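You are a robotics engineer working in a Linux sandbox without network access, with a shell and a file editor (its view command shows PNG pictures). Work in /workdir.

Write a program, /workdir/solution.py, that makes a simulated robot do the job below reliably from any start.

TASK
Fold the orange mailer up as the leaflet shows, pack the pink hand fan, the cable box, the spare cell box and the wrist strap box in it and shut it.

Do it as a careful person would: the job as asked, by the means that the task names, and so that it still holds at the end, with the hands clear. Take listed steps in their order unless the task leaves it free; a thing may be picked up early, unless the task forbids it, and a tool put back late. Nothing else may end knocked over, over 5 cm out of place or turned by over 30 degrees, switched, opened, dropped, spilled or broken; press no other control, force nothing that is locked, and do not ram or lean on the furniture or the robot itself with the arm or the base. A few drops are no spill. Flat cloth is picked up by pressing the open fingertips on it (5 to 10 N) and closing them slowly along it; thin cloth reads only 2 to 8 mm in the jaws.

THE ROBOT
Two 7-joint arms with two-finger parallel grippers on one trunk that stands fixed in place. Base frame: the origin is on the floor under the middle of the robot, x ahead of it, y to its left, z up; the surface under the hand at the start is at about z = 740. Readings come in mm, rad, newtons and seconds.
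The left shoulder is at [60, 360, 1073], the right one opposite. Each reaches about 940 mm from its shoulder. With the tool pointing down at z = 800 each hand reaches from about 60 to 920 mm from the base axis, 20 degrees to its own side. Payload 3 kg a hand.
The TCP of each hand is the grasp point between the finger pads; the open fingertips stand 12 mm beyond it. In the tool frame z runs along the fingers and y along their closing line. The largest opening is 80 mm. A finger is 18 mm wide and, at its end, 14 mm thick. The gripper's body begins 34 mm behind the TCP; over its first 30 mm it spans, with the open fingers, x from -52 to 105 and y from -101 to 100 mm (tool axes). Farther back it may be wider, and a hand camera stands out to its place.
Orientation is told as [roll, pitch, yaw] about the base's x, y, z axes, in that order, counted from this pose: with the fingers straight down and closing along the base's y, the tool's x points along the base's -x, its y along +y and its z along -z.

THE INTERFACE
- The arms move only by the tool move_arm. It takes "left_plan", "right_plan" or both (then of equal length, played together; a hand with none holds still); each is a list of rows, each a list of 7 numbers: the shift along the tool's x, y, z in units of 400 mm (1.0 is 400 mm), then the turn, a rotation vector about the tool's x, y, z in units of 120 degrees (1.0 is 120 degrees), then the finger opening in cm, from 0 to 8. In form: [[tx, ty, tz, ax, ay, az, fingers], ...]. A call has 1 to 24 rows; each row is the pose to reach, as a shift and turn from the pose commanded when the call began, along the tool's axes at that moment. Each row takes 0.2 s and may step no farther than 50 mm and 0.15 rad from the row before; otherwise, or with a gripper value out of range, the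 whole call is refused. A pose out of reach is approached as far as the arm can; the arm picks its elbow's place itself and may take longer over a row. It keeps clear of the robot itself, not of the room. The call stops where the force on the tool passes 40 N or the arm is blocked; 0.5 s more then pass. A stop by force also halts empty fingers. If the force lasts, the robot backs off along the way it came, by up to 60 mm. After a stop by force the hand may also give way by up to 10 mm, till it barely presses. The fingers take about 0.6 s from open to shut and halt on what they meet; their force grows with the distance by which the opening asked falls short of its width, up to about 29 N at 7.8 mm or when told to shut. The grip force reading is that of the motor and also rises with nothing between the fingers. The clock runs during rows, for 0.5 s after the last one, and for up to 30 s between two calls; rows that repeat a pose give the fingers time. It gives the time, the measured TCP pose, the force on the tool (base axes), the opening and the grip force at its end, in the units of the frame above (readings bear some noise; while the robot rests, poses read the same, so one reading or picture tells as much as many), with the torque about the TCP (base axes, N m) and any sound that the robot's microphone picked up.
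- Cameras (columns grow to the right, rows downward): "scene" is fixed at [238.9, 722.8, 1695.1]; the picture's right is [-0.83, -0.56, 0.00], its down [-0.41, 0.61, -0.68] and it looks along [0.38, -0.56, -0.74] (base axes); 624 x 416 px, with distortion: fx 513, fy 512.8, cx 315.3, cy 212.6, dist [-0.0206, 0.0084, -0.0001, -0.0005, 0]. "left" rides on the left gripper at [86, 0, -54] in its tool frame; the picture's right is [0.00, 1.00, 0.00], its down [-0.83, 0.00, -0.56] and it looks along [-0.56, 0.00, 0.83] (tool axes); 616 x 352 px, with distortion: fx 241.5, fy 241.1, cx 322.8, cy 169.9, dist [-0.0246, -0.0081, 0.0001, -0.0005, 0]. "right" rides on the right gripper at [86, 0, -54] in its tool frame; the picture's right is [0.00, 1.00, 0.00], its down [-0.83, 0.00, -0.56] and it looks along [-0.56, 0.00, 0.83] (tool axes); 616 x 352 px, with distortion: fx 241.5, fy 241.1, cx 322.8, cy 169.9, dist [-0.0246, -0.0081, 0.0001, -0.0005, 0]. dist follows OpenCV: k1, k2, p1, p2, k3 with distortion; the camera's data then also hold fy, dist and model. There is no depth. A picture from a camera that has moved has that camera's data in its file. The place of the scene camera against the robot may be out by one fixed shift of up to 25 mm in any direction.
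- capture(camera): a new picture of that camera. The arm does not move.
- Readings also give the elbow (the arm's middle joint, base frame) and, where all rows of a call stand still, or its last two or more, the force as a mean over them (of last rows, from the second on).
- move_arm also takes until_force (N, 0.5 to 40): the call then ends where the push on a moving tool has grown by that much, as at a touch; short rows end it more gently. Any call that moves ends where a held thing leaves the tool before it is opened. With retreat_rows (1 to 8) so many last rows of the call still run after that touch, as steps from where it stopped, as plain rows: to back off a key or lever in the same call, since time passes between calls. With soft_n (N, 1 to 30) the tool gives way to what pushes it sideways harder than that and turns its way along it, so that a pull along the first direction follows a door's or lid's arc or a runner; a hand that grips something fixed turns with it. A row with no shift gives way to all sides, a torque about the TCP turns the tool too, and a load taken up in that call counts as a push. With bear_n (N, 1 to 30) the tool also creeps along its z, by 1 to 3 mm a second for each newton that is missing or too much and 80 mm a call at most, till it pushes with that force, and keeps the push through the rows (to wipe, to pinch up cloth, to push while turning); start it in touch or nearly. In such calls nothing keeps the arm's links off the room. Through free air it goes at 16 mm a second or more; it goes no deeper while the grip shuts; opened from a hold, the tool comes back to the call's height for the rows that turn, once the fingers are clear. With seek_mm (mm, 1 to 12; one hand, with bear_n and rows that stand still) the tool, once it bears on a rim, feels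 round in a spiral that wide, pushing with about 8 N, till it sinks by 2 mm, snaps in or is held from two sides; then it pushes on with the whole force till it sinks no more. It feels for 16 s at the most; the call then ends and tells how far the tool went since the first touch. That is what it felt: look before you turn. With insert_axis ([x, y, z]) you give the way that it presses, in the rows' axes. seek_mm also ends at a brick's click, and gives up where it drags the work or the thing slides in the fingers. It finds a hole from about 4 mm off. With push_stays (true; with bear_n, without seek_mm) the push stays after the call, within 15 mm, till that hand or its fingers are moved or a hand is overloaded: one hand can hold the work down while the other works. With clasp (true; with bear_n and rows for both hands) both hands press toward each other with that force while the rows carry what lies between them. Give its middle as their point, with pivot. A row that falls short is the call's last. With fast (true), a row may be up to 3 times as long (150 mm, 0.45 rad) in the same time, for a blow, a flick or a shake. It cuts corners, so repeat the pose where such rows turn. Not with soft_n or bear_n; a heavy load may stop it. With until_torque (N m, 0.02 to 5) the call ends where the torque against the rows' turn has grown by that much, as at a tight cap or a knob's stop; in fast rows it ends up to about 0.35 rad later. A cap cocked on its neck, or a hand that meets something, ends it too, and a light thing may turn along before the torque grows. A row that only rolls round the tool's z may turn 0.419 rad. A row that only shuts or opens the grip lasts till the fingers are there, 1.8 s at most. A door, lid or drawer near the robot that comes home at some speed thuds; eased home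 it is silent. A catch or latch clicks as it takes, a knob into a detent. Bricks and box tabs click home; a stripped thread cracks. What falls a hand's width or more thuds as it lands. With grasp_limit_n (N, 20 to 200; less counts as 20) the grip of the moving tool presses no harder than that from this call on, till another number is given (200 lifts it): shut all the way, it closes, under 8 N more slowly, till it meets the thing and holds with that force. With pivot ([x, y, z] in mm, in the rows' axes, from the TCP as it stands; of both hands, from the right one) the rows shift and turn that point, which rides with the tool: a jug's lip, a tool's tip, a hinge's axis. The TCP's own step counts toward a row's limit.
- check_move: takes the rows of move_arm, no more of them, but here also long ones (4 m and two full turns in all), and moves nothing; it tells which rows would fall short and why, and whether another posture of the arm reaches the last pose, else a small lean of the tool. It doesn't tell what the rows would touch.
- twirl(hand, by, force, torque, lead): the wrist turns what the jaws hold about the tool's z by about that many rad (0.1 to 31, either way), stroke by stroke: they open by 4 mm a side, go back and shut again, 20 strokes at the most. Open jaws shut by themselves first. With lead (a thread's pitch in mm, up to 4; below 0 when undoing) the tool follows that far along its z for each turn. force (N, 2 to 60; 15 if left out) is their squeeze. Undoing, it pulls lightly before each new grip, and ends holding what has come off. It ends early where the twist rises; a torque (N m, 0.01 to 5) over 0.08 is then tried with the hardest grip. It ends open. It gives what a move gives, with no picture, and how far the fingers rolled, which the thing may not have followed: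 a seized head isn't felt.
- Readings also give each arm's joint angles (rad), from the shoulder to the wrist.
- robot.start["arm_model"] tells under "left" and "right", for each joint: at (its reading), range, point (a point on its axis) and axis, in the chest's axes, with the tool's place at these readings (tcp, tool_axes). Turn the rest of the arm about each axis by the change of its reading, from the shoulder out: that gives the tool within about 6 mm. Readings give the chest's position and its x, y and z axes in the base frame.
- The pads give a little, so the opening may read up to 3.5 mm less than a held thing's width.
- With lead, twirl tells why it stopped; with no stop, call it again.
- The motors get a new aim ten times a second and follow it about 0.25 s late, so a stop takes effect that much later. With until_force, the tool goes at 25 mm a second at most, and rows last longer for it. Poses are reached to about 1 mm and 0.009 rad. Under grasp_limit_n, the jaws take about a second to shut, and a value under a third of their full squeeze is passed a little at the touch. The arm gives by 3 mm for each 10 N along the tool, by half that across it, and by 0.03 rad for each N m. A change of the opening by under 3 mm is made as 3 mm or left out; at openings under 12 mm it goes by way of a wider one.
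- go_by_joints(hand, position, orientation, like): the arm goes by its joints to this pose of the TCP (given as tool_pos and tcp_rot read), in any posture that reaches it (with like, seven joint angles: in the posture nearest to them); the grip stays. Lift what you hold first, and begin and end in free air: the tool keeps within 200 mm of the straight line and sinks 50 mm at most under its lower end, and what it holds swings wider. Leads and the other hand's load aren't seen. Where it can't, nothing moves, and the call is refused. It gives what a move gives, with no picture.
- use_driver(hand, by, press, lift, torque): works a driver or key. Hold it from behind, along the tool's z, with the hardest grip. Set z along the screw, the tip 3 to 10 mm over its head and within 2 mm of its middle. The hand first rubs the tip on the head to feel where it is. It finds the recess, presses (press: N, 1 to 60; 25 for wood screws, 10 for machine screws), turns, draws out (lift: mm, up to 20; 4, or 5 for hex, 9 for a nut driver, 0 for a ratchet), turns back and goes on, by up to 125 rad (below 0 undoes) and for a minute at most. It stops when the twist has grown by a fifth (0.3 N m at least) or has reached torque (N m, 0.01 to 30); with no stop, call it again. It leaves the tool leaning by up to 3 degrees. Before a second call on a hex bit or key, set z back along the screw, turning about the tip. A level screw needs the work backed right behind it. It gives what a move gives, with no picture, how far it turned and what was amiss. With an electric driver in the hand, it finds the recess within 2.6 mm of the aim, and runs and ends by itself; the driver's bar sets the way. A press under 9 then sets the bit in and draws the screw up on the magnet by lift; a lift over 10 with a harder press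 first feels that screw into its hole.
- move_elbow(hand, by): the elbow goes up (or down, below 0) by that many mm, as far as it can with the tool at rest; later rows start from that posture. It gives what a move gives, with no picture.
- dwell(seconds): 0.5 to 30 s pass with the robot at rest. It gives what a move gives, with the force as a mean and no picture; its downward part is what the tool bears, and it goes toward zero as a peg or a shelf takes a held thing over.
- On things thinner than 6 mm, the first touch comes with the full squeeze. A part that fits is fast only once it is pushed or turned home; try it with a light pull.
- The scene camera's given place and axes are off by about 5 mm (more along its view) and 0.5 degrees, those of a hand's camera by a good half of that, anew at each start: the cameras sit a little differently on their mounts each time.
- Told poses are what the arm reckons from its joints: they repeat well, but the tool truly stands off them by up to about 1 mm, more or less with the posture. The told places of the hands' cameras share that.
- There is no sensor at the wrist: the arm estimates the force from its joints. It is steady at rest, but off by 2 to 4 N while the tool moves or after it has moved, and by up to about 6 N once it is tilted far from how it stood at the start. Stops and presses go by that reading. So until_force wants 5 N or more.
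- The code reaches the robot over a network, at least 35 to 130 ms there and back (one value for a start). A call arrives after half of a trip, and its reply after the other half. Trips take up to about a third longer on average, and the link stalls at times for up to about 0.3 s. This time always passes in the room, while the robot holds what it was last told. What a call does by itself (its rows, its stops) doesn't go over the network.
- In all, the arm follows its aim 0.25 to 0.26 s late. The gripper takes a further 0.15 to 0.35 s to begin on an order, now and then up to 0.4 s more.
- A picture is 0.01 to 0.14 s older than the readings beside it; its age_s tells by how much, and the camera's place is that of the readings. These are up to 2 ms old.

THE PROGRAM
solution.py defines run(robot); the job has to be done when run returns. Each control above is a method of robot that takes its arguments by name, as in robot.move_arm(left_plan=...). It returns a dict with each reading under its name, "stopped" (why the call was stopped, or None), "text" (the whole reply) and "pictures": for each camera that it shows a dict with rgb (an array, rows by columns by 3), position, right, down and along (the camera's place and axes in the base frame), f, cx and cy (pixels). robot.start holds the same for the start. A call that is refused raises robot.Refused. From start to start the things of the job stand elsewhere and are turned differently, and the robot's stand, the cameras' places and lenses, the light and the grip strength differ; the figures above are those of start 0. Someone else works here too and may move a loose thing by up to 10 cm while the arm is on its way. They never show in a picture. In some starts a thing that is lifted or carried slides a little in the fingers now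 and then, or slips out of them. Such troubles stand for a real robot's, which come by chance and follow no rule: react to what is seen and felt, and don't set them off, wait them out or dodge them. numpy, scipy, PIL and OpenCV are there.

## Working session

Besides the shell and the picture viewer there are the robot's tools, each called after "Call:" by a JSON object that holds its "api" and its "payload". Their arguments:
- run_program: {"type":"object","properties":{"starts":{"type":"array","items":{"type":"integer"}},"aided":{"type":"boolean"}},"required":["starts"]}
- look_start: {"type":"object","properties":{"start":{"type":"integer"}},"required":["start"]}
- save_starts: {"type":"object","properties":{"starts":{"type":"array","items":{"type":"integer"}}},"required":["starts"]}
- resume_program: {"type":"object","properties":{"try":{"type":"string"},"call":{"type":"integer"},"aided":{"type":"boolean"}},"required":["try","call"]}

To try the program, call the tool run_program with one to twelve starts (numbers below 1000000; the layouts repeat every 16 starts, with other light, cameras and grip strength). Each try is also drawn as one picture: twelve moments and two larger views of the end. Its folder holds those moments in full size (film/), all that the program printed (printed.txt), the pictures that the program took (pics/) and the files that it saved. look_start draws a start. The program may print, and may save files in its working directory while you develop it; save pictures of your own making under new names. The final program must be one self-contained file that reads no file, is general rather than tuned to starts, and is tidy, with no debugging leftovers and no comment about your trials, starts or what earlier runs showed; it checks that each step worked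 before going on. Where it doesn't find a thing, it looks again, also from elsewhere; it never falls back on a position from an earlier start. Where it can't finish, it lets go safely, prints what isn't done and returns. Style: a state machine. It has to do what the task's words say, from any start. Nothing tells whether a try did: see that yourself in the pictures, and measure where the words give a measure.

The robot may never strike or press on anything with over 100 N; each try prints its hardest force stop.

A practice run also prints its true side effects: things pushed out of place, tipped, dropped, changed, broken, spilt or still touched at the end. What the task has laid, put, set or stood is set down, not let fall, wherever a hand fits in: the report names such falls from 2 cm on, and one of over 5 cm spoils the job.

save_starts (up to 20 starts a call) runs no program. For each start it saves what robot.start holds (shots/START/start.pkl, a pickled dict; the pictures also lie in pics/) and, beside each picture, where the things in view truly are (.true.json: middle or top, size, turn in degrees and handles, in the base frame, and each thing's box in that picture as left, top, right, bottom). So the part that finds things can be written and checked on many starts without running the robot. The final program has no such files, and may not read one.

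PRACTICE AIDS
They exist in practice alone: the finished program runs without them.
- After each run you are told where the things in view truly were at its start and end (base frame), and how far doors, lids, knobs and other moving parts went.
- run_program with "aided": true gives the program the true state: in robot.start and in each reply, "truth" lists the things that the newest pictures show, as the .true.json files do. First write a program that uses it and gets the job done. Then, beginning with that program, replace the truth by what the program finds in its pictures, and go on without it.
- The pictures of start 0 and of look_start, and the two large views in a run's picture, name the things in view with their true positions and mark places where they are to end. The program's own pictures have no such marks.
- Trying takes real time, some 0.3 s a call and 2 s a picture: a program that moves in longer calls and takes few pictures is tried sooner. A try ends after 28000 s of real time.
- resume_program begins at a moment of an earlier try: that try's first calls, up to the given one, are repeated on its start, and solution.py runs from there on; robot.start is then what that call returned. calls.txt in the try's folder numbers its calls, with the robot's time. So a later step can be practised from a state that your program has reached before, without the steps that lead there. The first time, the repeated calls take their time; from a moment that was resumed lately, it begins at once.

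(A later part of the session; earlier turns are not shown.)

```bash
cd /workdir; wc -l dev/*.py; cat dev/motion.py
```

```text
    35 dev/arm.py
    28 dev/build.py
    87 dev/dbg.py
     2 dev/ed.py
     8 dev/exp_latch.py
    24 dev/exp_walk.py
   463 dev/fold.py
   177 dev/job.py
    18 dev/kin.py
    20 dev/latch.py
    11 dev/lay.py
   127 dev/model.py
    12 dev/mont.py
   279 dev/motion.py
   123 dev/pack.py
   157 dev/plan.py
   107 dev/scene.py
    33 dev/shape.py
    43 dev/shots.py
   269 dev/sight.py
    14 dev/st.py
    13 dev/t1.py
    19 dev/t10.py
    31 dev/t11.py
    16 dev/t12.py
    16 dev/t2.py
    18 dev/t3.py
     7 dev/t4.py
    24 dev/t5.py
     6 dev/t6.py
    10 dev/t7.py
    12 dev/t8.py
    11 dev/t9.py
    26 dev/util.py
    62 dev/wrap.py
  2308 total
import re

import numpy as np
from scipy.spatial.transform import Rotation

HANDS = ("left", "right")
SIDES = (1, -1)
MIRROR = {"left": -1, "right": 1}
ROWS = 22                                    # per call, which keeps its turn under half a circle
TABLE_Z = 740.0
TIP = 12.0                                   # fingertips beyond the TCP
SHOULDER = {"left": np.array([60.0, 360.0]), "right": np.array([60.0, -360.0])}
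TOOL_DOWN = np.diag([-1.0, 1.0, -1.0])
UP = np.array([0.0, 0.0, 1.0])


class StepFailed(Exception):
    """A step did not have its effect; the state machine decides what follows."""


class OutOfReach(StepFailed):
    """An arm could not follow its rows in the posture that it has."""


def sind(a):
    return np.sin(np.radians(a))


def cosd(a):
    return np.cos(np.radians(a))


def vec(*v):
    return np.array(v, float)


def unit(v):
    return np.asarray(v, float) / np.linalg.norm(v)


def turn(axis, degrees):
    return Rotation.from_rotvec(unit(axis) * np.radians(degrees)).as_matrix()


def wrap(degrees, period=360.0):
    return (degrees + period / 2) % period - period / 2


def sweep(a, b, step):
    """Values from a (left out) to b, no farther apart than step."""
    return np.linspace(a, b, max(1, int(np.ceil(abs(b - a) / step))) + 1)[1:]


class Pose:
    """A TCP pose in the base frame, with the opening of the jaws in mm."""

    def __init__(self, p, R, gap):
        self.p, self.R, self.gap = np.array(p, float), R, float(gap)

    def moved(self, shift):
        return Pose(self.p + shift, self.R, self.gap)

    def opened(self, gap):
        return Pose(self.p, self.R, gap)

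    def turned(self, axis, degrees):
        return Pose(self.p, self.R @ turn(axis, degrees), self.gap)

    def at_height(self, z):
        return self.moved(UP * (TABLE_Z + z - self.p[2]))


def spare_reach(hand, pose):
    """How much farther, in mm, the arm could stretch at this pose."""
    wrist = pose.p - 210 * pose.R[:, 2] - np.r_[SHOULDER[hand], 1073.0]
    along = wrist @ pose.R[:, 2]
    return 715 - np.hypot(np.sqrt(wrist @ wrist - along ** 2) - 88, along)


def twist(hand, pose):
    """How far the camera has turned outward from facing the robot, within the wrist's range."""
    return 75 + wrap(MIRROR[hand] * np.degrees(np.arctan2(-pose.R[1, 0], -pose.R[0, 0])) - 75)


def turn_between(hand, a, b):
    """The rotation vector from one pose to another, the long way round where the wrist needs it."""
    short, change = Rotation.from_matrix(a.R.T @ b.R).as_rotvec(), twist(hand, b) - twist(hand, a)
    if abs(change) > 150 and change * MIRROR[hand] * (a.R @ short)[2] < 0:
        return short - 2 * np.pi * unit(short)
    return short


def comfortable(hand, pose, spare):
    """Whether a pose with the fingers roughly down leaves the arm stretch, room and wrist twist."""
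    wrist = (pose.p - 210 * pose.R[:, 2])[:2] - SHOULDER[hand]
    bearing = MIRROR[hand] * np.degrees(np.arctan2(wrist[1], wrist[0]))
    yaw, radius = twist(hand, pose), np.linalg.norm(wrist)
    bent_back = np.degrees(np.arccos(min(1, -pose.R[2, 2]))) * (pose.R[:2, 2] @ wrist > 0)
    return (spare_reach(hand, pose) > spare and radius > 303 + spare / 2 and wrist[0] > 170 + spare
            and bent_back < radius / 10 - 3 and -80 < yaw < 252 and -105 < yaw - bearing < 195)


class Frame:
    """A frame on the table top. With side -1 it is mirrored, so that one
    description of a fold serves both halves of the mailer and both hands."""

    def __init__(self, x, y, yaw, side=1):
        self.x, self.y, self.yaw, self.side = x, y, yaw, side
        self.origin = vec(x, y, TABLE_Z)
        self.axes = turn(UP, yaw) @ np.diag([side, 1.0, 1.0])
        self.worker, self.helper = HANDS[::-side]

    def on(self, side):
        return Frame(self.x, self.y, self.yaw, side)

    def point(self, p):
        return self.origin + np.asarray(p, float) @ self.axes.T

    def direction(self, d):
        return self.axes @ np.asarray(d, float)

    def local(self, p):
        return (np.asarray(p, float) - self.origin) @ self.axes

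    def pose(self, p, fingers, camera, gap, across=0.0, along=TIP):
        """The pose whose tool point (0, across, along) lies at p."""
        z = unit(self.direction(fingers))
        x = self.direction(camera)
        x = unit(x - z * (x @ z))
        R = np.column_stack([x, np.cross(z, x), z])
        return Pose(self.point(p) - R @ vec(0, self.side * across, along), R, gap)


class Arms:
    """Absolute moves of both arms on top of the robot's relative rows."""

    def __init__(self, robot):
        self.robot, self.reading = robot, robot.start
        self.aim = {hand: self.pose(hand) for hand in HANDS}
        self.clicks = 0
        self.trails = {}                     # the way that each loaded hand has come

    def pose(self, hand):
        R = Rotation.from_euler("xyz", self.reading[hand + "_tcp_rot"]).as_matrix() @ TOOL_DOWN
        return Pose(self.reading[hand + "_tool_pos"], R, np.clip(self.gap(hand), 0, 80))

    def gap(self, hand):
        return self.reading[hand + "_grip_width"]

    def force(self, hand):
        return np.array(self.reading[hand + "_contact_force"])

    def holds(self, hand):
        return self.reading[hand + "_grasp_force"] > 3.5 and self.gap(hand) > self.aim[hand].gap + 1

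    def go(self, hand, path, **options):
        return self.together({hand: path}, **options)

    def together(self, paths, step=40.0, swing=0.14, **options):
        """Lead hands through their waypoints in step; step and swing bound one row."""
        paths = {h: p if isinstance(p, list) else [p] for h, p in paths.items()}
        rows = {h: [self.aim[h]] for h in paths}
        for i in range(max(map(len, paths.values()))):
            legs = {h: (rows[h][-1], p[min(i, len(p) - 1)]) for h, p in paths.items()}
            turns = {h: turn_between(h, a, b) for h, (a, b) in legs.items()}
            count = max(max(np.linalg.norm(b.p - a.p) / step, np.linalg.norm(turns[h]) / swing)
                        for h, (a, b) in legs.items())
            for t in sweep(0, 1, 1 / max(count, 1)):
                for h, (a, b) in legs.items():
                    R = a.R @ Rotation.from_rotvec(turns[h] * t).as_matrix()
                    rows[h].append(Pose(a.p + (b.p - a.p) * t, R, b.gap))
        for first in range(1, max(map(len, rows.values())), ROWS):
            aims = dict(self.aim)
            stop = self._play({h: r[first:first + ROWS] for h, r in rows.items()}, options)
            row = re.search(r"row (\d+)", stop or "")
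            done = first + (int(row.group(1)) if row else 1 if stop else ROWS)
            for hand, trail in self.trails.items():
                trail += rows.get(hand, [])[first:done - bool(stop)]
            if stop and "held thing" in stop and not self.trails:
                rest = {h: rows[h][min(done, len(rows[h]) - 1):] if h in rows else aims[h] for h in HANDS}
                return self.together(rest, step, swing, **options)
            if stop:
                raise (OutOfReach if "out of reach" in stop else StepFailed)(stop)

    def _play(self, rows, options):
        plans = {}
        for hand, poses in rows.items():
            a = self.aim[hand]
            plans[hand + "_plan"] = [
                np.r_[a.R.T @ (b.p - a.p) / 400,
                      Rotation.from_matrix(a.R.T @ b.R).as_rotvec() / np.radians(120),
                      b.gap / 10].tolist() for b in poses]
        self._take(self.robot.move_arm(**plans, **options))
        self.aim.update({hand: poses[-1] for hand, poses in rows.items()})
        if self.reading["stopped"]:
            self._settle(HANDS)
            return self.reading["stopped"]
        short = re.findall(r"(left|right) hand out of reach\D*(\d+)", self.reading["text"])
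        if any(np.linalg.norm(self.pose(hand).p - self.aim[hand].p) > 9 or int(row) < len(rows[hand]) for hand, row in short):
            self.aim.update({hand: poses[int(short[0][1]) - 1] for hand, poses in rows.items()})
            self._settle([hand for hand, _ in short])
            return f"row {short[0][1]} was out of reach"

    def _take(self, reading):
        self.reading = reading
        self.clicks += sum(line.count("click") for line in re.findall(r"heard:.*", reading["text"]))

    def _settle(self, hands):
        for hand in hands:
            self.aim[hand] = self.pose(hand).opened(self.aim[hand].gap)

    def unwind(self, hand, pose):
        """If the arm has wound itself round, come to this pose in the plain posture,
        in which the elbow stands a little outward when the hand reaches down."""
        if 0 < self.reading[hand + "_joint angles"][2] < 0.6 and np.linalg.norm(self.aim[hand].p - pose.p) < 1:
            return
        rot = Rotation.from_matrix(pose.R @ TOOL_DOWN).as_euler("xyz")
        bearing = MIRROR[hand] * np.arctan2(*(pose.p[:2] - SHOULDER[hand])[::-1])
        like = [bearing - 0.3, 0.0, 0.3, 2.4, 0.4, 0.9, bearing - np.radians(twist(hand, pose))]
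        self._take(self.robot.go_by_joints(hand=hand, position=pose.p.tolist(), orientation=rot.tolist(), like=like))
        self.aim[hand] = pose.opened(self.aim[hand].gap)

    def swing_elbow(self, hand, by):
        """Lower an elbow that stands outward, which takes the forearm away from the other one, or raise it."""
        if np.prod(self.reading[hand + "_joint angles"][1:3]) > 0:
            self._take(self.robot.move_elbow(hand=hand, by=by))

    def jaws(self, hand, gap):
        self.go(hand, self.aim[hand].opened(gap))

    def release(self, hand, gap=30):
        """Open, and twist a little so that no card clings to a pad."""
        free = self.aim[hand].opened(gap)
        self.go(hand, free)
        self.go(hand, [free.turned(UP, 10), free.turned(UP, 10), free])

    def wait(self, seconds):
        while seconds >= 0.5:
            self._take(self.robot.dwell(seconds=min(seconds, 30)))
            seconds -= 30

    def press(self, hand, touch, depth):
        """Ease down on a level surface met at the pose touch, and aim depth mm into it."""
        self.go(hand, touch.moved(6 * UP), step=14)
        self.bear_down(hand, touch, depth)
        if self.force(hand)[2] > 26:
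            self.go(hand, self.aim[hand].moved(UP * (self.force(hand)[2] - 23) / 3))

    def still_presses(self, hand):
        """A jolt can make a hand give way without a word, so a lost press is first renewed."""
        if self.force(hand)[2] < 8:
            aim = self.aim[hand]
            self._settle([hand])
            self.go(hand, aim, step=2)
        return self.force(hand)[2] >= 8

    def bear_down(self, hand, touch, depth):
        """The arm gives way outward as it presses, so its aim is also drawn toward the shoulder."""
        inward = np.r_[unit(SHOULDER[hand] - touch.p[:2]), 0]
        self.go(hand, [touch, touch.moved((0.37 * inward - UP) * depth)], step=2)

    def rise(self, height):
        self.together({hand: aim.at_height(max(height, aim.p[2] - TABLE_Z)) for hand, aim in self.aim.items()}, step=25)

    def back_off(self):
        """Put back what is carried, let go and draw the hands out of the work, the one that presses last."""
        trails, self.trails = self.trails, {}
        for hand, trail in trails.items():
            if self.holds(hand):
                self.go(hand, trail[::-1], step=12)
        for hand in sorted(HANDS, key=lambda hand: self.force(hand)[2]):
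            self.jaws(hand, max(self.pose(hand).gap, min(self.gap(hand) + 16, 50)))
            fingers = self.aim[hand].R[:, 2]
            self.go(hand, self.aim[hand].moved(10 * UP - fingers * (140 if fingers[2] > -0.5 else 45)), step=10)
        self.rise(300)

    def true_aims(self):
        """In free air each hand stands where it is told to, whatever stops have done to its aim."""
        self._settle([hand for hand in HANDS if np.linalg.norm(self.pose(hand).p - self.aim[hand].p) > 2.5])
```

```bash
cd /workdir; cat dev/fold.py
```

```text
from functools import partial
from contextlib import suppress
from model import *
# ---------------------------------------------------------------- folding
# Poses are given in the mailer's frame, mirrored so that X points to the working hand.
# Card springs back by almost half, so each crease is bent well past square and held.

OUT, REAR = vec(1, 0, 0), vec(0, 1, 0)
WALL, RIM = 76.5, 78.2                       # heights of the front and the side walls
DOUBLE_WALL = 9.4


def leaning(toward, degrees):
    """A finger direction, tipped from straight down."""
    return toward * sind(degrees) - UP * cosd(degrees)


def upright(frame, p, camera=-REAR, gap=80):
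    return frame.pose(p, -UP, camera, gap)


def pin_pose(frame, spot, toward, lean, gap):
    """Fingertips on the flat blank, the hand leaning away from the work."""
    return frame.pose((*spot, CARD + 9 * sind(lean)), leaning(toward, lean), -toward, gap)


class Rake:
    """Both fingers side by side, swinging a panel about its crease with their flanks."""

    GAP = 50

    def __init__(self, frame, crease, inward, length):
        self.frame, self.crease, self.inward, self.length = frame, vec(*crease, 0), inward, length

    def pose(self, u, z, lean=0.0, skew=0.0, roll=0.0):
        """The leading edge of the tips lies u inside the crease and z over the table."""
        Q = turn(UP, skew) @ turn(self.inward, -roll) @ turn(np.cross(self.inward, UP), lean)
        ahead = Q @ self.inward
        return self.frame.pose(self.crease + self.inward * u + UP * z - 9 * ahead, Q @ -UP, -ahead, self.GAP)

    def at(self, angle, lean, depth, push):
        """The pose that holds the panel at this angle, the tips depth mm past its free edge."""
        out, inner = vec(-cosd(angle), sind(angle)), vec(sind(angle), cosd(angle))
        edge = vec(0, CARD / 2) + out * self.length - inner * CARD / 2
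        slope = min(lean, 90 - angle)
        return self.pose(*(edge + depth * vec(sind(slope), -cosd(slope)) + push * vec(cosd(lean), sind(lean))), lean)

    def hover(self, z):
        return self.pose(-self.length - 10, z)

    def walk_under(self, arms, push, lean):
        """Get the fingertips lower than the cut edge of a flat panel: one finger lifts the
        edge a little by friction, the other steps in beside it. Returns the shift felt."""
        hand, inward, u = self.frame.worker, self.frame.direction(self.inward), -self.length
        skew, roll = np.degrees(vec(4.0, 7.0) / (self.GAP + 28))
        arms.go(hand, self.pose(u - 10, 6, 0, skew), step=20)
        idle = arms.force(hand)
        arms.go(hand, [self.pose(u - 10, z, 0, skew) for z in (2, -2)], step=1.2)
        over_table = (arms.force(hand) - idle)[2] > 1.5
        z = floor = arms.pose(hand).p[2] - TABLE_Z - TIP + 0.4 if over_table else 1.4
        arms.go(hand, [self.pose(u - 10, z, 0, skew), self.pose(u - 1, z, 0, skew)], step=2.5)
        u -= 1
        for _ in range(7):
            lack = push + (arms.force(hand) - idle) @ inward
            z -= arms.pose(hand).p[2] - TABLE_Z - TIP - floor
            if lack < 1.0:
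                break
            u += min(3.0, lack / 2.2)
            arms.go(hand, self.pose(u, z, 0, skew), step=1.5)
        else:
            raise StepFailed("the fingers found no edge to push on")
        felt = (arms.pose(hand).p - self.pose(-self.length - 1.3, 0).p) @ inward
        arms.go(hand, [self.pose(u, z + 3.5, 0, skew, roll), self.pose(u + 2, z + 3.5, 0, 0, roll),
                       self.pose(u + 0.5, z + 3.5, 0, -skew, roll), self.pose(u + 3, z + 7.5, 0.85 * lean, -skew),
                       self.pose(u + 4, z + 7.5, lean)], step=2)
        if (idle - arms.force(hand)) @ inward < 0.4 * push:
            raise StepFailed("the edge slipped off the fingers")
        return inward * felt + UP * floor


class Flap:
    """An end panel of the flat blank: it is raked upright and then serves as a handle."""

    def __init__(self, name, crease, length, inset, overbend, seconds, enough):
        self.name, self.crease, self.length, self.inset = name, crease, length, inset
        self.overbend, self.seconds, self.enough = overbend, seconds, enough
        self.inward = -np.sign(crease) * REAR

    def rake(self, frame):
        return Rake(frame, (12, self.crease), self.inward, self.length)

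    def raked(self, frame, angle, slack=0.0):
        return self.rake(frame).at(angle, np.interp(angle, [10, 40, 95, 148], [8, 16, 19, 30]),
                                   np.interp(angle, [10, 45, 80], [5, 6, 13]), np.interp(angle, [10, 30], [5, 3]) - slack)

    def pinned(self, frame):
        return pin_pose(frame, (-12, self.crease + self.inward[1] * self.inset), -self.inward, 21, 80)

    def handle(self, frame, camera, angle=93, gap=0):
        rising = UP * sind(angle) - self.inward * cosd(angle)
        return frame.pose(vec(25, self.crease, CARD / 2) + (self.length - 41) * rising, -rising, camera * OUT, gap)

    def fold(self, scene, frame, retry):
        """The helper pins the blank down, at a slightly different spot on each retry."""
        arms, worker, helper = scene.arms, frame.worker, frame.helper
        rake, angle = self.rake(frame), scene.mailer[self.name]
        pin = self.pinned(frame).moved(retry % 3 * frame.direction(8 * OUT - 4 * self.inward))
        start = rake.hover(0) if angle < 10 else self.raked(frame, angle, slack=20)
        arms.together({helper: [pin.at_height(130), pin.at_height(45)], worker: [start.at_height(130), start.moved(40 * UP)]})
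        scene.confirm(worker)
        arms.press(helper, pin, 11)
        if angle < 10:
            felt = rake.walk_under(arms, push=12, lean=8)
        else:
            felt = np.zeros(3)
            arms.go(worker, start, step=10)
        angles = [a for a in (*sweep(10, 45, 4), *sweep(45, self.overbend, 7)) if a > angle]
        arms.go(worker, [self.raked(frame, a).moved(felt) for a in angles], step=10)
        arms.wait(self.seconds)
        arms.go(worker, [self.raked(frame, a).moved(felt) for a in sweep(self.overbend, 52, 9)])
        arms.rise(130)


FLAPS = (Flap("front", crease=-69, length=75.6, inset=115, overbend=148, seconds=12, enough=76),
         Flap("tuck", crease=278.7, length=68.6, inset=87, overbend=122, seconds=3, enough=52))


def slide(scene, flap, camera, frames):
    """Draw the mailer over the table by a raised flap."""
    arms, hand = scene.arms, frames[0].worker
    grip = flap.handle(frames[0], camera, max(scene.mailer[flap.name], 82), 70)
    if scene.mailer["back"] > 35:
        arms.go(hand, grip.moved(frames[0].direction((240, -20, 0))).at_height(170))
    arms.go(hand, [grip.at_height(170), grip.at_height(105)])
    scene.confirm(hand, play=18)
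    arms.go(hand, grip, step=10)
    arms.jaws(hand, 0)
    if not 1.5 < arms.gap(hand) < 6:
        raise StepFailed("the flap is not in the jaws")
    arms.go(hand, [flap.handle(frame, camera) for frame in frames], step=12, swing=0.06)
    scene.mailer.update(x=frames[-1].x, y=frames[-1].y, yaw=frames[-1].yaw)
    arms.release(hand, 70)
    arms.go(hand, arms.aim[hand].at_height(170), step=25)


def tuck_grip(frame, angle, tuck, gap=0):
    """The hold on the tuck with back wall and lid at one angle; tuck counts from the table."""
    rising = vec(0, cosd(tuck), sind(tuck))
    return frame.pose(vec(-15, 69 + 209.4 * cosd(angle), CARD / 2 + 209.4 * sind(angle)) + 27 * rising, -rising, OUT, gap)


def fold_back_wall(scene, frame):
    """Lift back wall and lid by the tuck, then push them over from behind."""
    arms, worker, helper = scene.arms, frame.worker, frame.helper

    def behind(radius, angle, gap, lean):
        spot = vec(45, 69, CARD / 2) + turn(OUT, angle) @ vec(0, radius, -CARD / 2)
        return frame.pose(spot, leaning(-REAR, lean), OUT, gap, across=14 + gap / 2)

    def at_root(angle):
        return behind(66, angle, 80, np.interp(angle, [125, 150], [16, 8]))

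    pin = pin_pose(frame, (-181, 0), OUT, 26, 60)
    arms.go(helper, [pin.moved(frame.direction((-70, 0, 90))), pin.at_height(40)])
    scene.confirm(worker)
    arms.press(helper, pin, 9)
    angle = scene.mailer["back"]
    if angle < 35:
        grip = tuck_grip(frame, angle, 97, 80)
        arms.go(worker, grip.moved(75 * UP))
        arms.go(worker, grip, step=10)
        arms.jaws(worker, 0)
        if not 1.5 < arms.gap(worker) < 6:
            raise StepFailed("the tuck is not in the jaws")
        arms.go(worker, [tuck_grip(frame, a, np.interp(a, [0, 60, 128], [97, 120, 86])) for a in sweep(angle, 128, 5)])
        arms.wait(3)
        arms.go(worker, [tuck_grip(frame, a, np.interp(a, [68, 100, 128], [70, 98, 86])) for a in sweep(128, 68, 5)])
        arms.release(worker, 50)
        scene.mailer.update(back=62, tuck=2)
        angle = 62
        arms.go(worker, upright(frame, (0, 203, 263), OUT, 50))
    arms.go(worker, [behind(305, angle - 4.5, 0, 0), behind(270, angle - 7, 0, 0)])
    arms.go(worker, [behind(np.interp(a, [60, 110], [258, 250]), a, np.interp(a, [70, 120], [0, 80]),
                            np.interp(a, [60, 125], [0, 16])) for a in sweep(angle - 7, 125, 6)])
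    arms.go(worker, [behind(r, 125, 80, 16) for r in sweep(250, 66, 20)] + [at_root(a) for a in sweep(125, 150, 3)])
    arms.wait(12)
    arms.go(worker, [at_root(a) for a in sweep(150, 125, 5)] + [behind(r, 125, 80, 16) for r in sweep(66, 250, 25)]
            + [behind(250, a, 80, np.interp(a, [90, 125], [0, 16])) for a in sweep(125, 78, 6)])
    arms.together({worker: [arms.aim[worker].moved(60 * UP), upright(frame, (250, 60, 300), OUT)],
                   helper: [pin.moved(frame.direction((-20, 0, 30))), pin.moved(frame.direction((-90, 0, 110)))]})


def clamp_pose(frame, lift, gap):
    """The helper's hold on the front wall: in the jaws, its top edge under the palm."""
    return frame.pose((-84.5, -69, WALL - 43 + lift), leaning(OUT, 7), -OUT, gap)


def take_clamp(scene, frame):
    arms, helper = scene.arms, frame.helper
    arms.go(helper, [upright(frame, (-240, -75, 170), -OUT, 50), clamp_pose(frame, 70, 50)])
    scene.confirm(frame.worker)
    arms.go(helper, clamp_pose(frame, 12, 50), step=12)
    arms.swing_elbow(helper, -26)
    arms.jaws(helper, 14)
    arms.go(helper, clamp_pose(frame, 1, 14), step=3)
    arms.jaws(helper, 0)
    if not 1.5 < arms.gap(helper) < 6:
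        raise StepFailed("the front wall is not in the jaws")
    arms.bear_down(helper, clamp_pose(frame, 0, 0), 9)


def drop_clamp(arms, frame):
    arms.jaws(frame.helper, 30)
    arms.go(frame.helper, clamp_pose(frame, 6, 30))
    arms.release(frame.helper)
    arms.swing_elbow(frame.helper, 60)
    arms.go(frame.helper, [clamp_pose(frame, 70, 30), upright(frame, (-240, -75, 170), -OUT, 30)])


def ear_pose(frame, end, angle, slack=0.0):
    """The inner face of one finger on an ear; end is 1 for the back ear and -1 for the front."""
    def along(a):
        return vec(cosd(a), -end * sind(a), 0)

    heading = np.clip(angle, -18 if end > 0 else 35, 90)
    roll = np.interp(angle, [0, 20, 45, 80, 120], [27, 22, 16, 15, 13] if end > 0 else [0, 0, 0, 0, 10])
    gap = np.interp(angle, [0, 40, 90], [80, 80, 18] if end > 0 else [48, 36, 18])
    radius = np.interp(angle, [0, 35, 90, 125], [47 if end > 0 else 54, 47, 46, 53])
    Q = turn(OUT, np.interp(angle, [0, 30], [0, 7]) * (end > 0)) @ turn(REAR, roll)
    spot = vec(110, end * 71, 42) + radius * along(angle) + (CARD / 2 + slack) * along(angle - 90) + 9 * along(heading)
    return frame.pose(spot - gap / 2 * Q @ along(heading - 90), Q @ -UP, Q @ along(heading) * end, gap)


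def fold_ears(scene, frame):
    """Turn the two ears of one side in, the back one first."""
    arms, worker = scene.arms, frame.worker
    take_clamp(scene, frame)
    for end, angle, slack, approach in ((1, -18, 16, [(40, 0, 60), (40, 0, 0)]), (-1, 0, 26, [(0, 0, 45)])):
        start = ear_pose(frame, end, angle, slack)
        arms.go(worker, [start.moved(frame.direction(shift)) for shift in approach] + [start], step=25)
        arms.go(worker, [ear_pose(frame, end, a) for a in sweep(angle - 5, 146, 8)], step=13)
        arms.wait(8)
        arms.go(worker, [ear_pose(frame, end, a) for a in sweep(146, 72, 10)] + [ear_pose(frame, end, 72).moved(45 * UP)])
    arms.go(worker, upright(frame, (240, -60, 130), gap=30))
    drop_clamp(arms, frame)


def side_pose(frame, x, z, gap, roll=0.0, pitch=5.0):
    """The jaws across a side wall, with the inner corner of the outer fingertip at x, z."""
    Q = turn(OUT, pitch) @ turn(REAR, roll)
    return frame.pose(vec(x, 0, z) - Q @ OUT * gap / 2, Q @ -UP, Q @ -REAR, gap)


def latch_side(arms, frame):
    """Pinch the rolled wall upright and press it down with the palm. Tells whether its tabs clicked."""
    worker, clicks = frame.worker, arms.clicks
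    pinch = side_pose(frame, 114.7, 36.5, DOUBLE_WALL)

    def press(gap):
        """Rocking lets the pinched wall slide between the pads."""
        arms.jaws(worker, gap)
        arms.bear_down(worker, pinch.opened(gap).moved(frame.direction(OUT)), 11)
        arms.go(worker, [arms.aim[worker].turned(REAR, a) for a in (2.5, -2.5, 2.5, -2.5, 0)], swing=0.03)

    # The box jerks as the wall snaps in, so the helper gives it play.
    loose = clamp_pose(frame, 7, 6.5).moved(frame.direction(1.5 * REAR))
    arms.jaws(frame.helper, loose.gap)
    for gap in (8.5, 7.5, 9.2, 8, 9.2, 7, 8.5, 9.4):
        with suppress(StepFailed):           # the wall is still in the jaws, so the work can go on
            arms.go(frame.helper, loose, step=4)
            for _ in range(3):
                arms.go(worker, [pinch.opened(4)] * 5, step=2)
                if arms.gap(worker) < DOUBLE_WALL + 0.3:
                    break
                arms.jaws(worker, arms.gap(worker) + 5)
            press(gap)
            if arms.clicks > clicks:         # the tabs click on entering their slots; this seats them
                press(DOUBLE_WALL)
        if arms.clicks > clicks:
            return True
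    return False


def fold_side(scene, frame):
    """Raise a side wall, roll it over the ears and press its tabs home. Tells whether they clicked."""
    arms, worker = scene.arms, frame.worker
    rake, hand = Rake(frame, (113.2, 0), -OUT, 155), partial(side_pose, frame)

    def raked(angle):
        return rake.at(angle, np.interp(angle, [4, 15, 40], [10, 25, 36]), np.interp(angle, [4, 20, 35], [5, 23, 28]), 4)

    def raising(angle):
        return hand(113.2 + 151 * cosd(angle) - np.interp(angle, [20, 80], [5, 2]), 151 * sind(angle) - 20.5,
                    np.interp(angle, [30, 70], [80, 45]), np.interp(angle, [20, 80], [14, 10]), np.interp(angle, [20, 80], [0, 5]))

    def on_inner_wall(bend, distance):
        rim = vec(113.2 - 6.6 * sind(bend / 2), 76.7 + 6.6 * cosd(bend / 2))
        return rim + distance * vec(-sind(bend), cosd(bend)) + CARD / 2 * vec(cosd(bend), sind(bend))

    def astride(inner_x, z, outer_x, roll):
        gap = (outer_x - inner_x) / cosd(roll)
        return hand(outer_x, z - gap * sind(roll), gap, roll)

    def rolling(bend):
        distance = min(np.interp(bend, [80, 130], [52, 62]), 41 / max(sind(bend - 90), 0.1))
        return astride(*on_inner_wall(bend, distance), np.interp(bend, [78, 95, 110], [134, 130, 115.5]),
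                       np.interp(bend, [100, 135], [10, 0]))

    take_clamp(scene, frame)
    creases = [(name, frame.side) for name in SIDE_WALL[:3]]

    def edge_height():
        return np.dot((75.2, 6.6, 73.7), sind(np.cumsum([scene.mailer[name] for name in creases])))

    curl = scene.mailer[creases[1]] + scene.mailer[creases[2]]
    if edge_height() < 42 and curl < 60:
        arms.go(worker, rake.hover(40))
        if edge_height() < 13:
            felt = rake.walk_under(arms, push=6, lean=10)
        else:
            felt = np.zeros(3)
            arms.go(worker, rake.pose(-165, 5, 10), step=6)
        arms.go(worker, [raked(a).moved(felt) for a in (*sweep(4, 24, 2.5), *sweep(24, 58, 5))])
        arms.wait(2)
        arms.go(worker, [raked(a).moved(felt) for a in sweep(58, 15, 8)] + [rake.pose(-175, 40), rake.pose(-175, 100)])
        scene.glance(worker, dict(zip(creases, (19, 6, 7))))
        if edge_height() < 42:
            raise StepFailed("the side wall has not risen")
    if curl < 60:
        arms.go(worker, [hand(285, 100, 80, 14, 0), hand(285, 35, 80, 14, 0)])
        arms.go(worker, [raising(a) for a in sweep(20, 95, 5)])
        arms.go(worker, [hand(*on_inner_wall(bend, 44), 34, 10) for bend in sweep(15, 88, 7)])
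        x, z = on_inner_wall(88, 44)
        arms.go(worker, hand(x, z, 0, 10))
        arms.go(worker, [astride(x + 3 + t * (54 - x), z + 16, x + 3 + t * (131 - x), 10) for t in np.linspace(0, 1, 7)])
        arms.go(worker, [rolling(bend) for bend in sweep(76, 112, 4)])
    else:
        arms.go(worker, [hand(215, 130, 80, 40), hand(200, 48, 80, 40)], step=25)
        arms.go(worker, [hand(114.7 + 64 * cosd(a), max(48, 64 * sind(a)), 80, 40) for a in sweep(30, 90, 6)], step=8)
    arms.go(worker, [rolling(bend) for bend in (*sweep(108, 136, 4), *sweep(136, 156, 2.5))], step=8)
    arms.go(worker, hand(115, 36, 18), step=3)
    latched = latch_side(arms, frame)
    arms.go(worker, hand(114.7, 40, 7.5).opened(36), step=5)
    arms.release(worker, 36)
    arms.go(worker, [arms.aim[worker].moved(70 * UP), upright(frame, (280, -30, 150), gap=36)])
    drop_clamp(arms, frame)
    return latched


def fold_wing(scene, frame):
    """Poke a wing of the upright lid forward while the helper's palm holds the box down."""
    arms, worker, helper = scene.arms, frame.worker, frame.helper

    def poking(angle, slack=0.0):
        x = 102.3 + 48 * cosd(angle) + CARD / 2 * sind(angle)
        y = 69 - 48 * sind(angle) + CARD / 2 * cosd(angle) + slack + np.interp(angle, [80, 100], [14, 0])
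        gap = max(0, 73 - y)
        return frame.pose((x, y + gap / 2, 157), leaning(-OUT, 78), -UP, gap)

    out, aside = frame.direction(OUT), upright(frame, (280, 0, 170), OUT, 0)
    way = [upright(frame, p) for p in ((-290, -50, 130), (-2, -87, WALL + 29), (-2, -84, WALL - 31))]
    arms.together({helper: way[:2], worker: [aside, poking(0, 18).moved(50 * out)]})
    scene.confirm(helper)
    arms.together({helper: way[2], worker: poking(0, 18)}, step=15)
    arms.press(helper, upright(frame, (-2, -81, WALL - 46)), 10)
    arms.go(worker, [poking(a) for a in sweep(-5, 146, 6)])
    arms.wait(10)
    arms.go(worker, [poking(a) for a in sweep(146, 100, 10)] + [poking(100).moved(100 * out)])
    arms.together({worker: aside, helper: way[1::-1]})


def ray(slope):
    """The direction of a lid that rises at this slope from its hinge."""
    return vec(0, -cosd(slope), sind(slope))


def ridge(slope, x=-25):
    """A point on the crease between lid and tuck."""
    return vec(x, 69, WALL) + 134.7 * ray(slope)


def hold_box(scene, frame):
    """Lay the helper's fingertips on a side wall, just outside the lid's swing. Returns the way back."""
    arms, helper = scene.arms, frame.helper
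    hold = frame.pose((-109.5 - scene.hold_trim, -5, RIM + 9), leaning(OUT, 82), UP, 80)
    way = [upright(frame, (-300, -20, 200)), upright(frame, (-280, 0, 170), OUT), hold.moved(frame.direction((-60, 0, 40)))]
    arms.go(helper, way)
    scene.confirm(frame.worker)
    arms.go(helper, [hold.moved(frame.direction((-20, 0, 15))), hold.moved(12 * UP)], step=15)
    arms.press(helper, hold, 10)
    return way[::-1]


def reopen_lid(scene, frame):
    """Lift a lid whose tuck has missed the box, with a finger under the tuck."""
    arms, worker = scene.arms, frame.worker

    def under_tuck(slope, x=76):
        return frame.pose(ridge(slope, x) + 5 * ray(slope) + 46 * ray(slope - 90), leaning(-OUT, 78), UP, 0)

    way_back, slope = hold_box(scene, frame), max(90 - scene.mailer["lid"], 25)
    way = [upright(frame, (300, -20, 200), gap=0), upright(frame, (280, 0, 200), -OUT, 0)]
    arms.go(worker, [*way, under_tuck(slope, 150)])
    arms.go(worker, under_tuck(slope), step=10)
    arms.go(worker, [under_tuck(a) for a in sweep(slope, 112, 4)])
    arms.wait(6)
    arms.go(worker, [under_tuck(a) for a in sweep(112, 60, 6)] + [under_tuck(60, 170)], step=20)
    arms.together({worker: way[::-1], frame.helper: way_back})


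def shut_lid(scene, frame):
    """Crease the tuck, lower the lid, steer the tuck in behind the front wall and press the lid home."""
    arms, worker, helper = scene.arms, frame.worker, frame.helper

    def fork(tuck, gap, radius=27):
        return frame.pose(ridge(slope) + radius * ray(slope - tuck), -ray(slope - tuck), OUT, gap)

    def lowering(slope):
        spot = ridge(slope) - np.interp(slope, [30, 80], [21, 12]) * ray(slope) + CARD / 2 * ray(slope + 90)
        return frame.pose(spot, leaning(-REAR, np.interp(slope, [30, 80], [30, 8])), OUT, 0, across=14)

    def astride(slope, tuck, gap=None):
        """One fingertip on the lid and the other on the tuck."""
        on_lid = ridge(slope) - 35 * ray(slope) + CARD / 2 * ray(slope + 90)
        span = ridge(slope) + 44 * ray(slope - tuck) + CARD / 2 * ray(slope - tuck + 90) - on_lid
        gap = gap or np.linalg.norm(span)
        return frame.pose(on_lid, np.cross(OUT, span), OUT, gap, across=-gap / 2)

    def check_hold():
        if not arms.still_presses(helper):
            scene.hold_trim = max(scene.hold_trim - 2, -4)
            raise StepFailed("the box is no longer held")

    slope, tuck = 90 - scene.mailer["lid"], scene.mailer["tuck"]
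    way_back = hold_box(scene, frame)
    if slope > 80 and tuck < 35:
        arms.go(worker, [upright(frame, (260, 60, 315), OUT), fork(tuck, 80, 95)])
        arms.go(worker, fork(tuck, 80), step=15)
        arms.jaws(worker, 5)
        arms.go(worker, [fork(a, 5) for a in sweep(tuck, 100, 5)])
        arms.wait(8)
        arms.go(worker, [fork(a, 5) for a in sweep(100, 58, 7)])
        arms.jaws(worker, 30)
        arms.go(worker, [fork(58, 30, 90), fork(20, 30, 90)])
    arms.go(worker, [lowering(slope + 10).moved(40 * UP), lowering(slope + 10)])
    check_hold()
    try:
        arms.go(worker, [lowering(a) for a in sweep(slope + 10, 30, 4)], until_force=20)
    except StepFailed:                       # a wing has come down on the helper's fingers
        scene.hold_trim = min(scene.hold_trim + 2, 4)
        raise
    arms.jaws(worker, 78)
    check_hold()
    arms.go(worker, [astride(30, 0, 78), astride(35, 40)], step=12)
    arms.go(worker, [astride(35, a) for a in sweep(40, 112, 4.5)])
    check_hold()
    arms.go(worker, [astride(a, 112) for a in sweep(35, 25, 1.5)])
    arms.go(worker, [astride(24, a) for a in sweep(112, 50, 8)])
    arms.go(worker, [astride(a, 2 * a, 70) for a in sweep(24, 1, 1.5)])
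    arms.go(worker, arms.aim[worker].moved(-9 * UP), step=1.5)
    arms.wait(12)
    arms.go(worker, arms.aim[worker].moved(30 * UP), step=5)
    arms.together({worker: arms.aim[worker].moved(80 * UP), helper: way_back})
```

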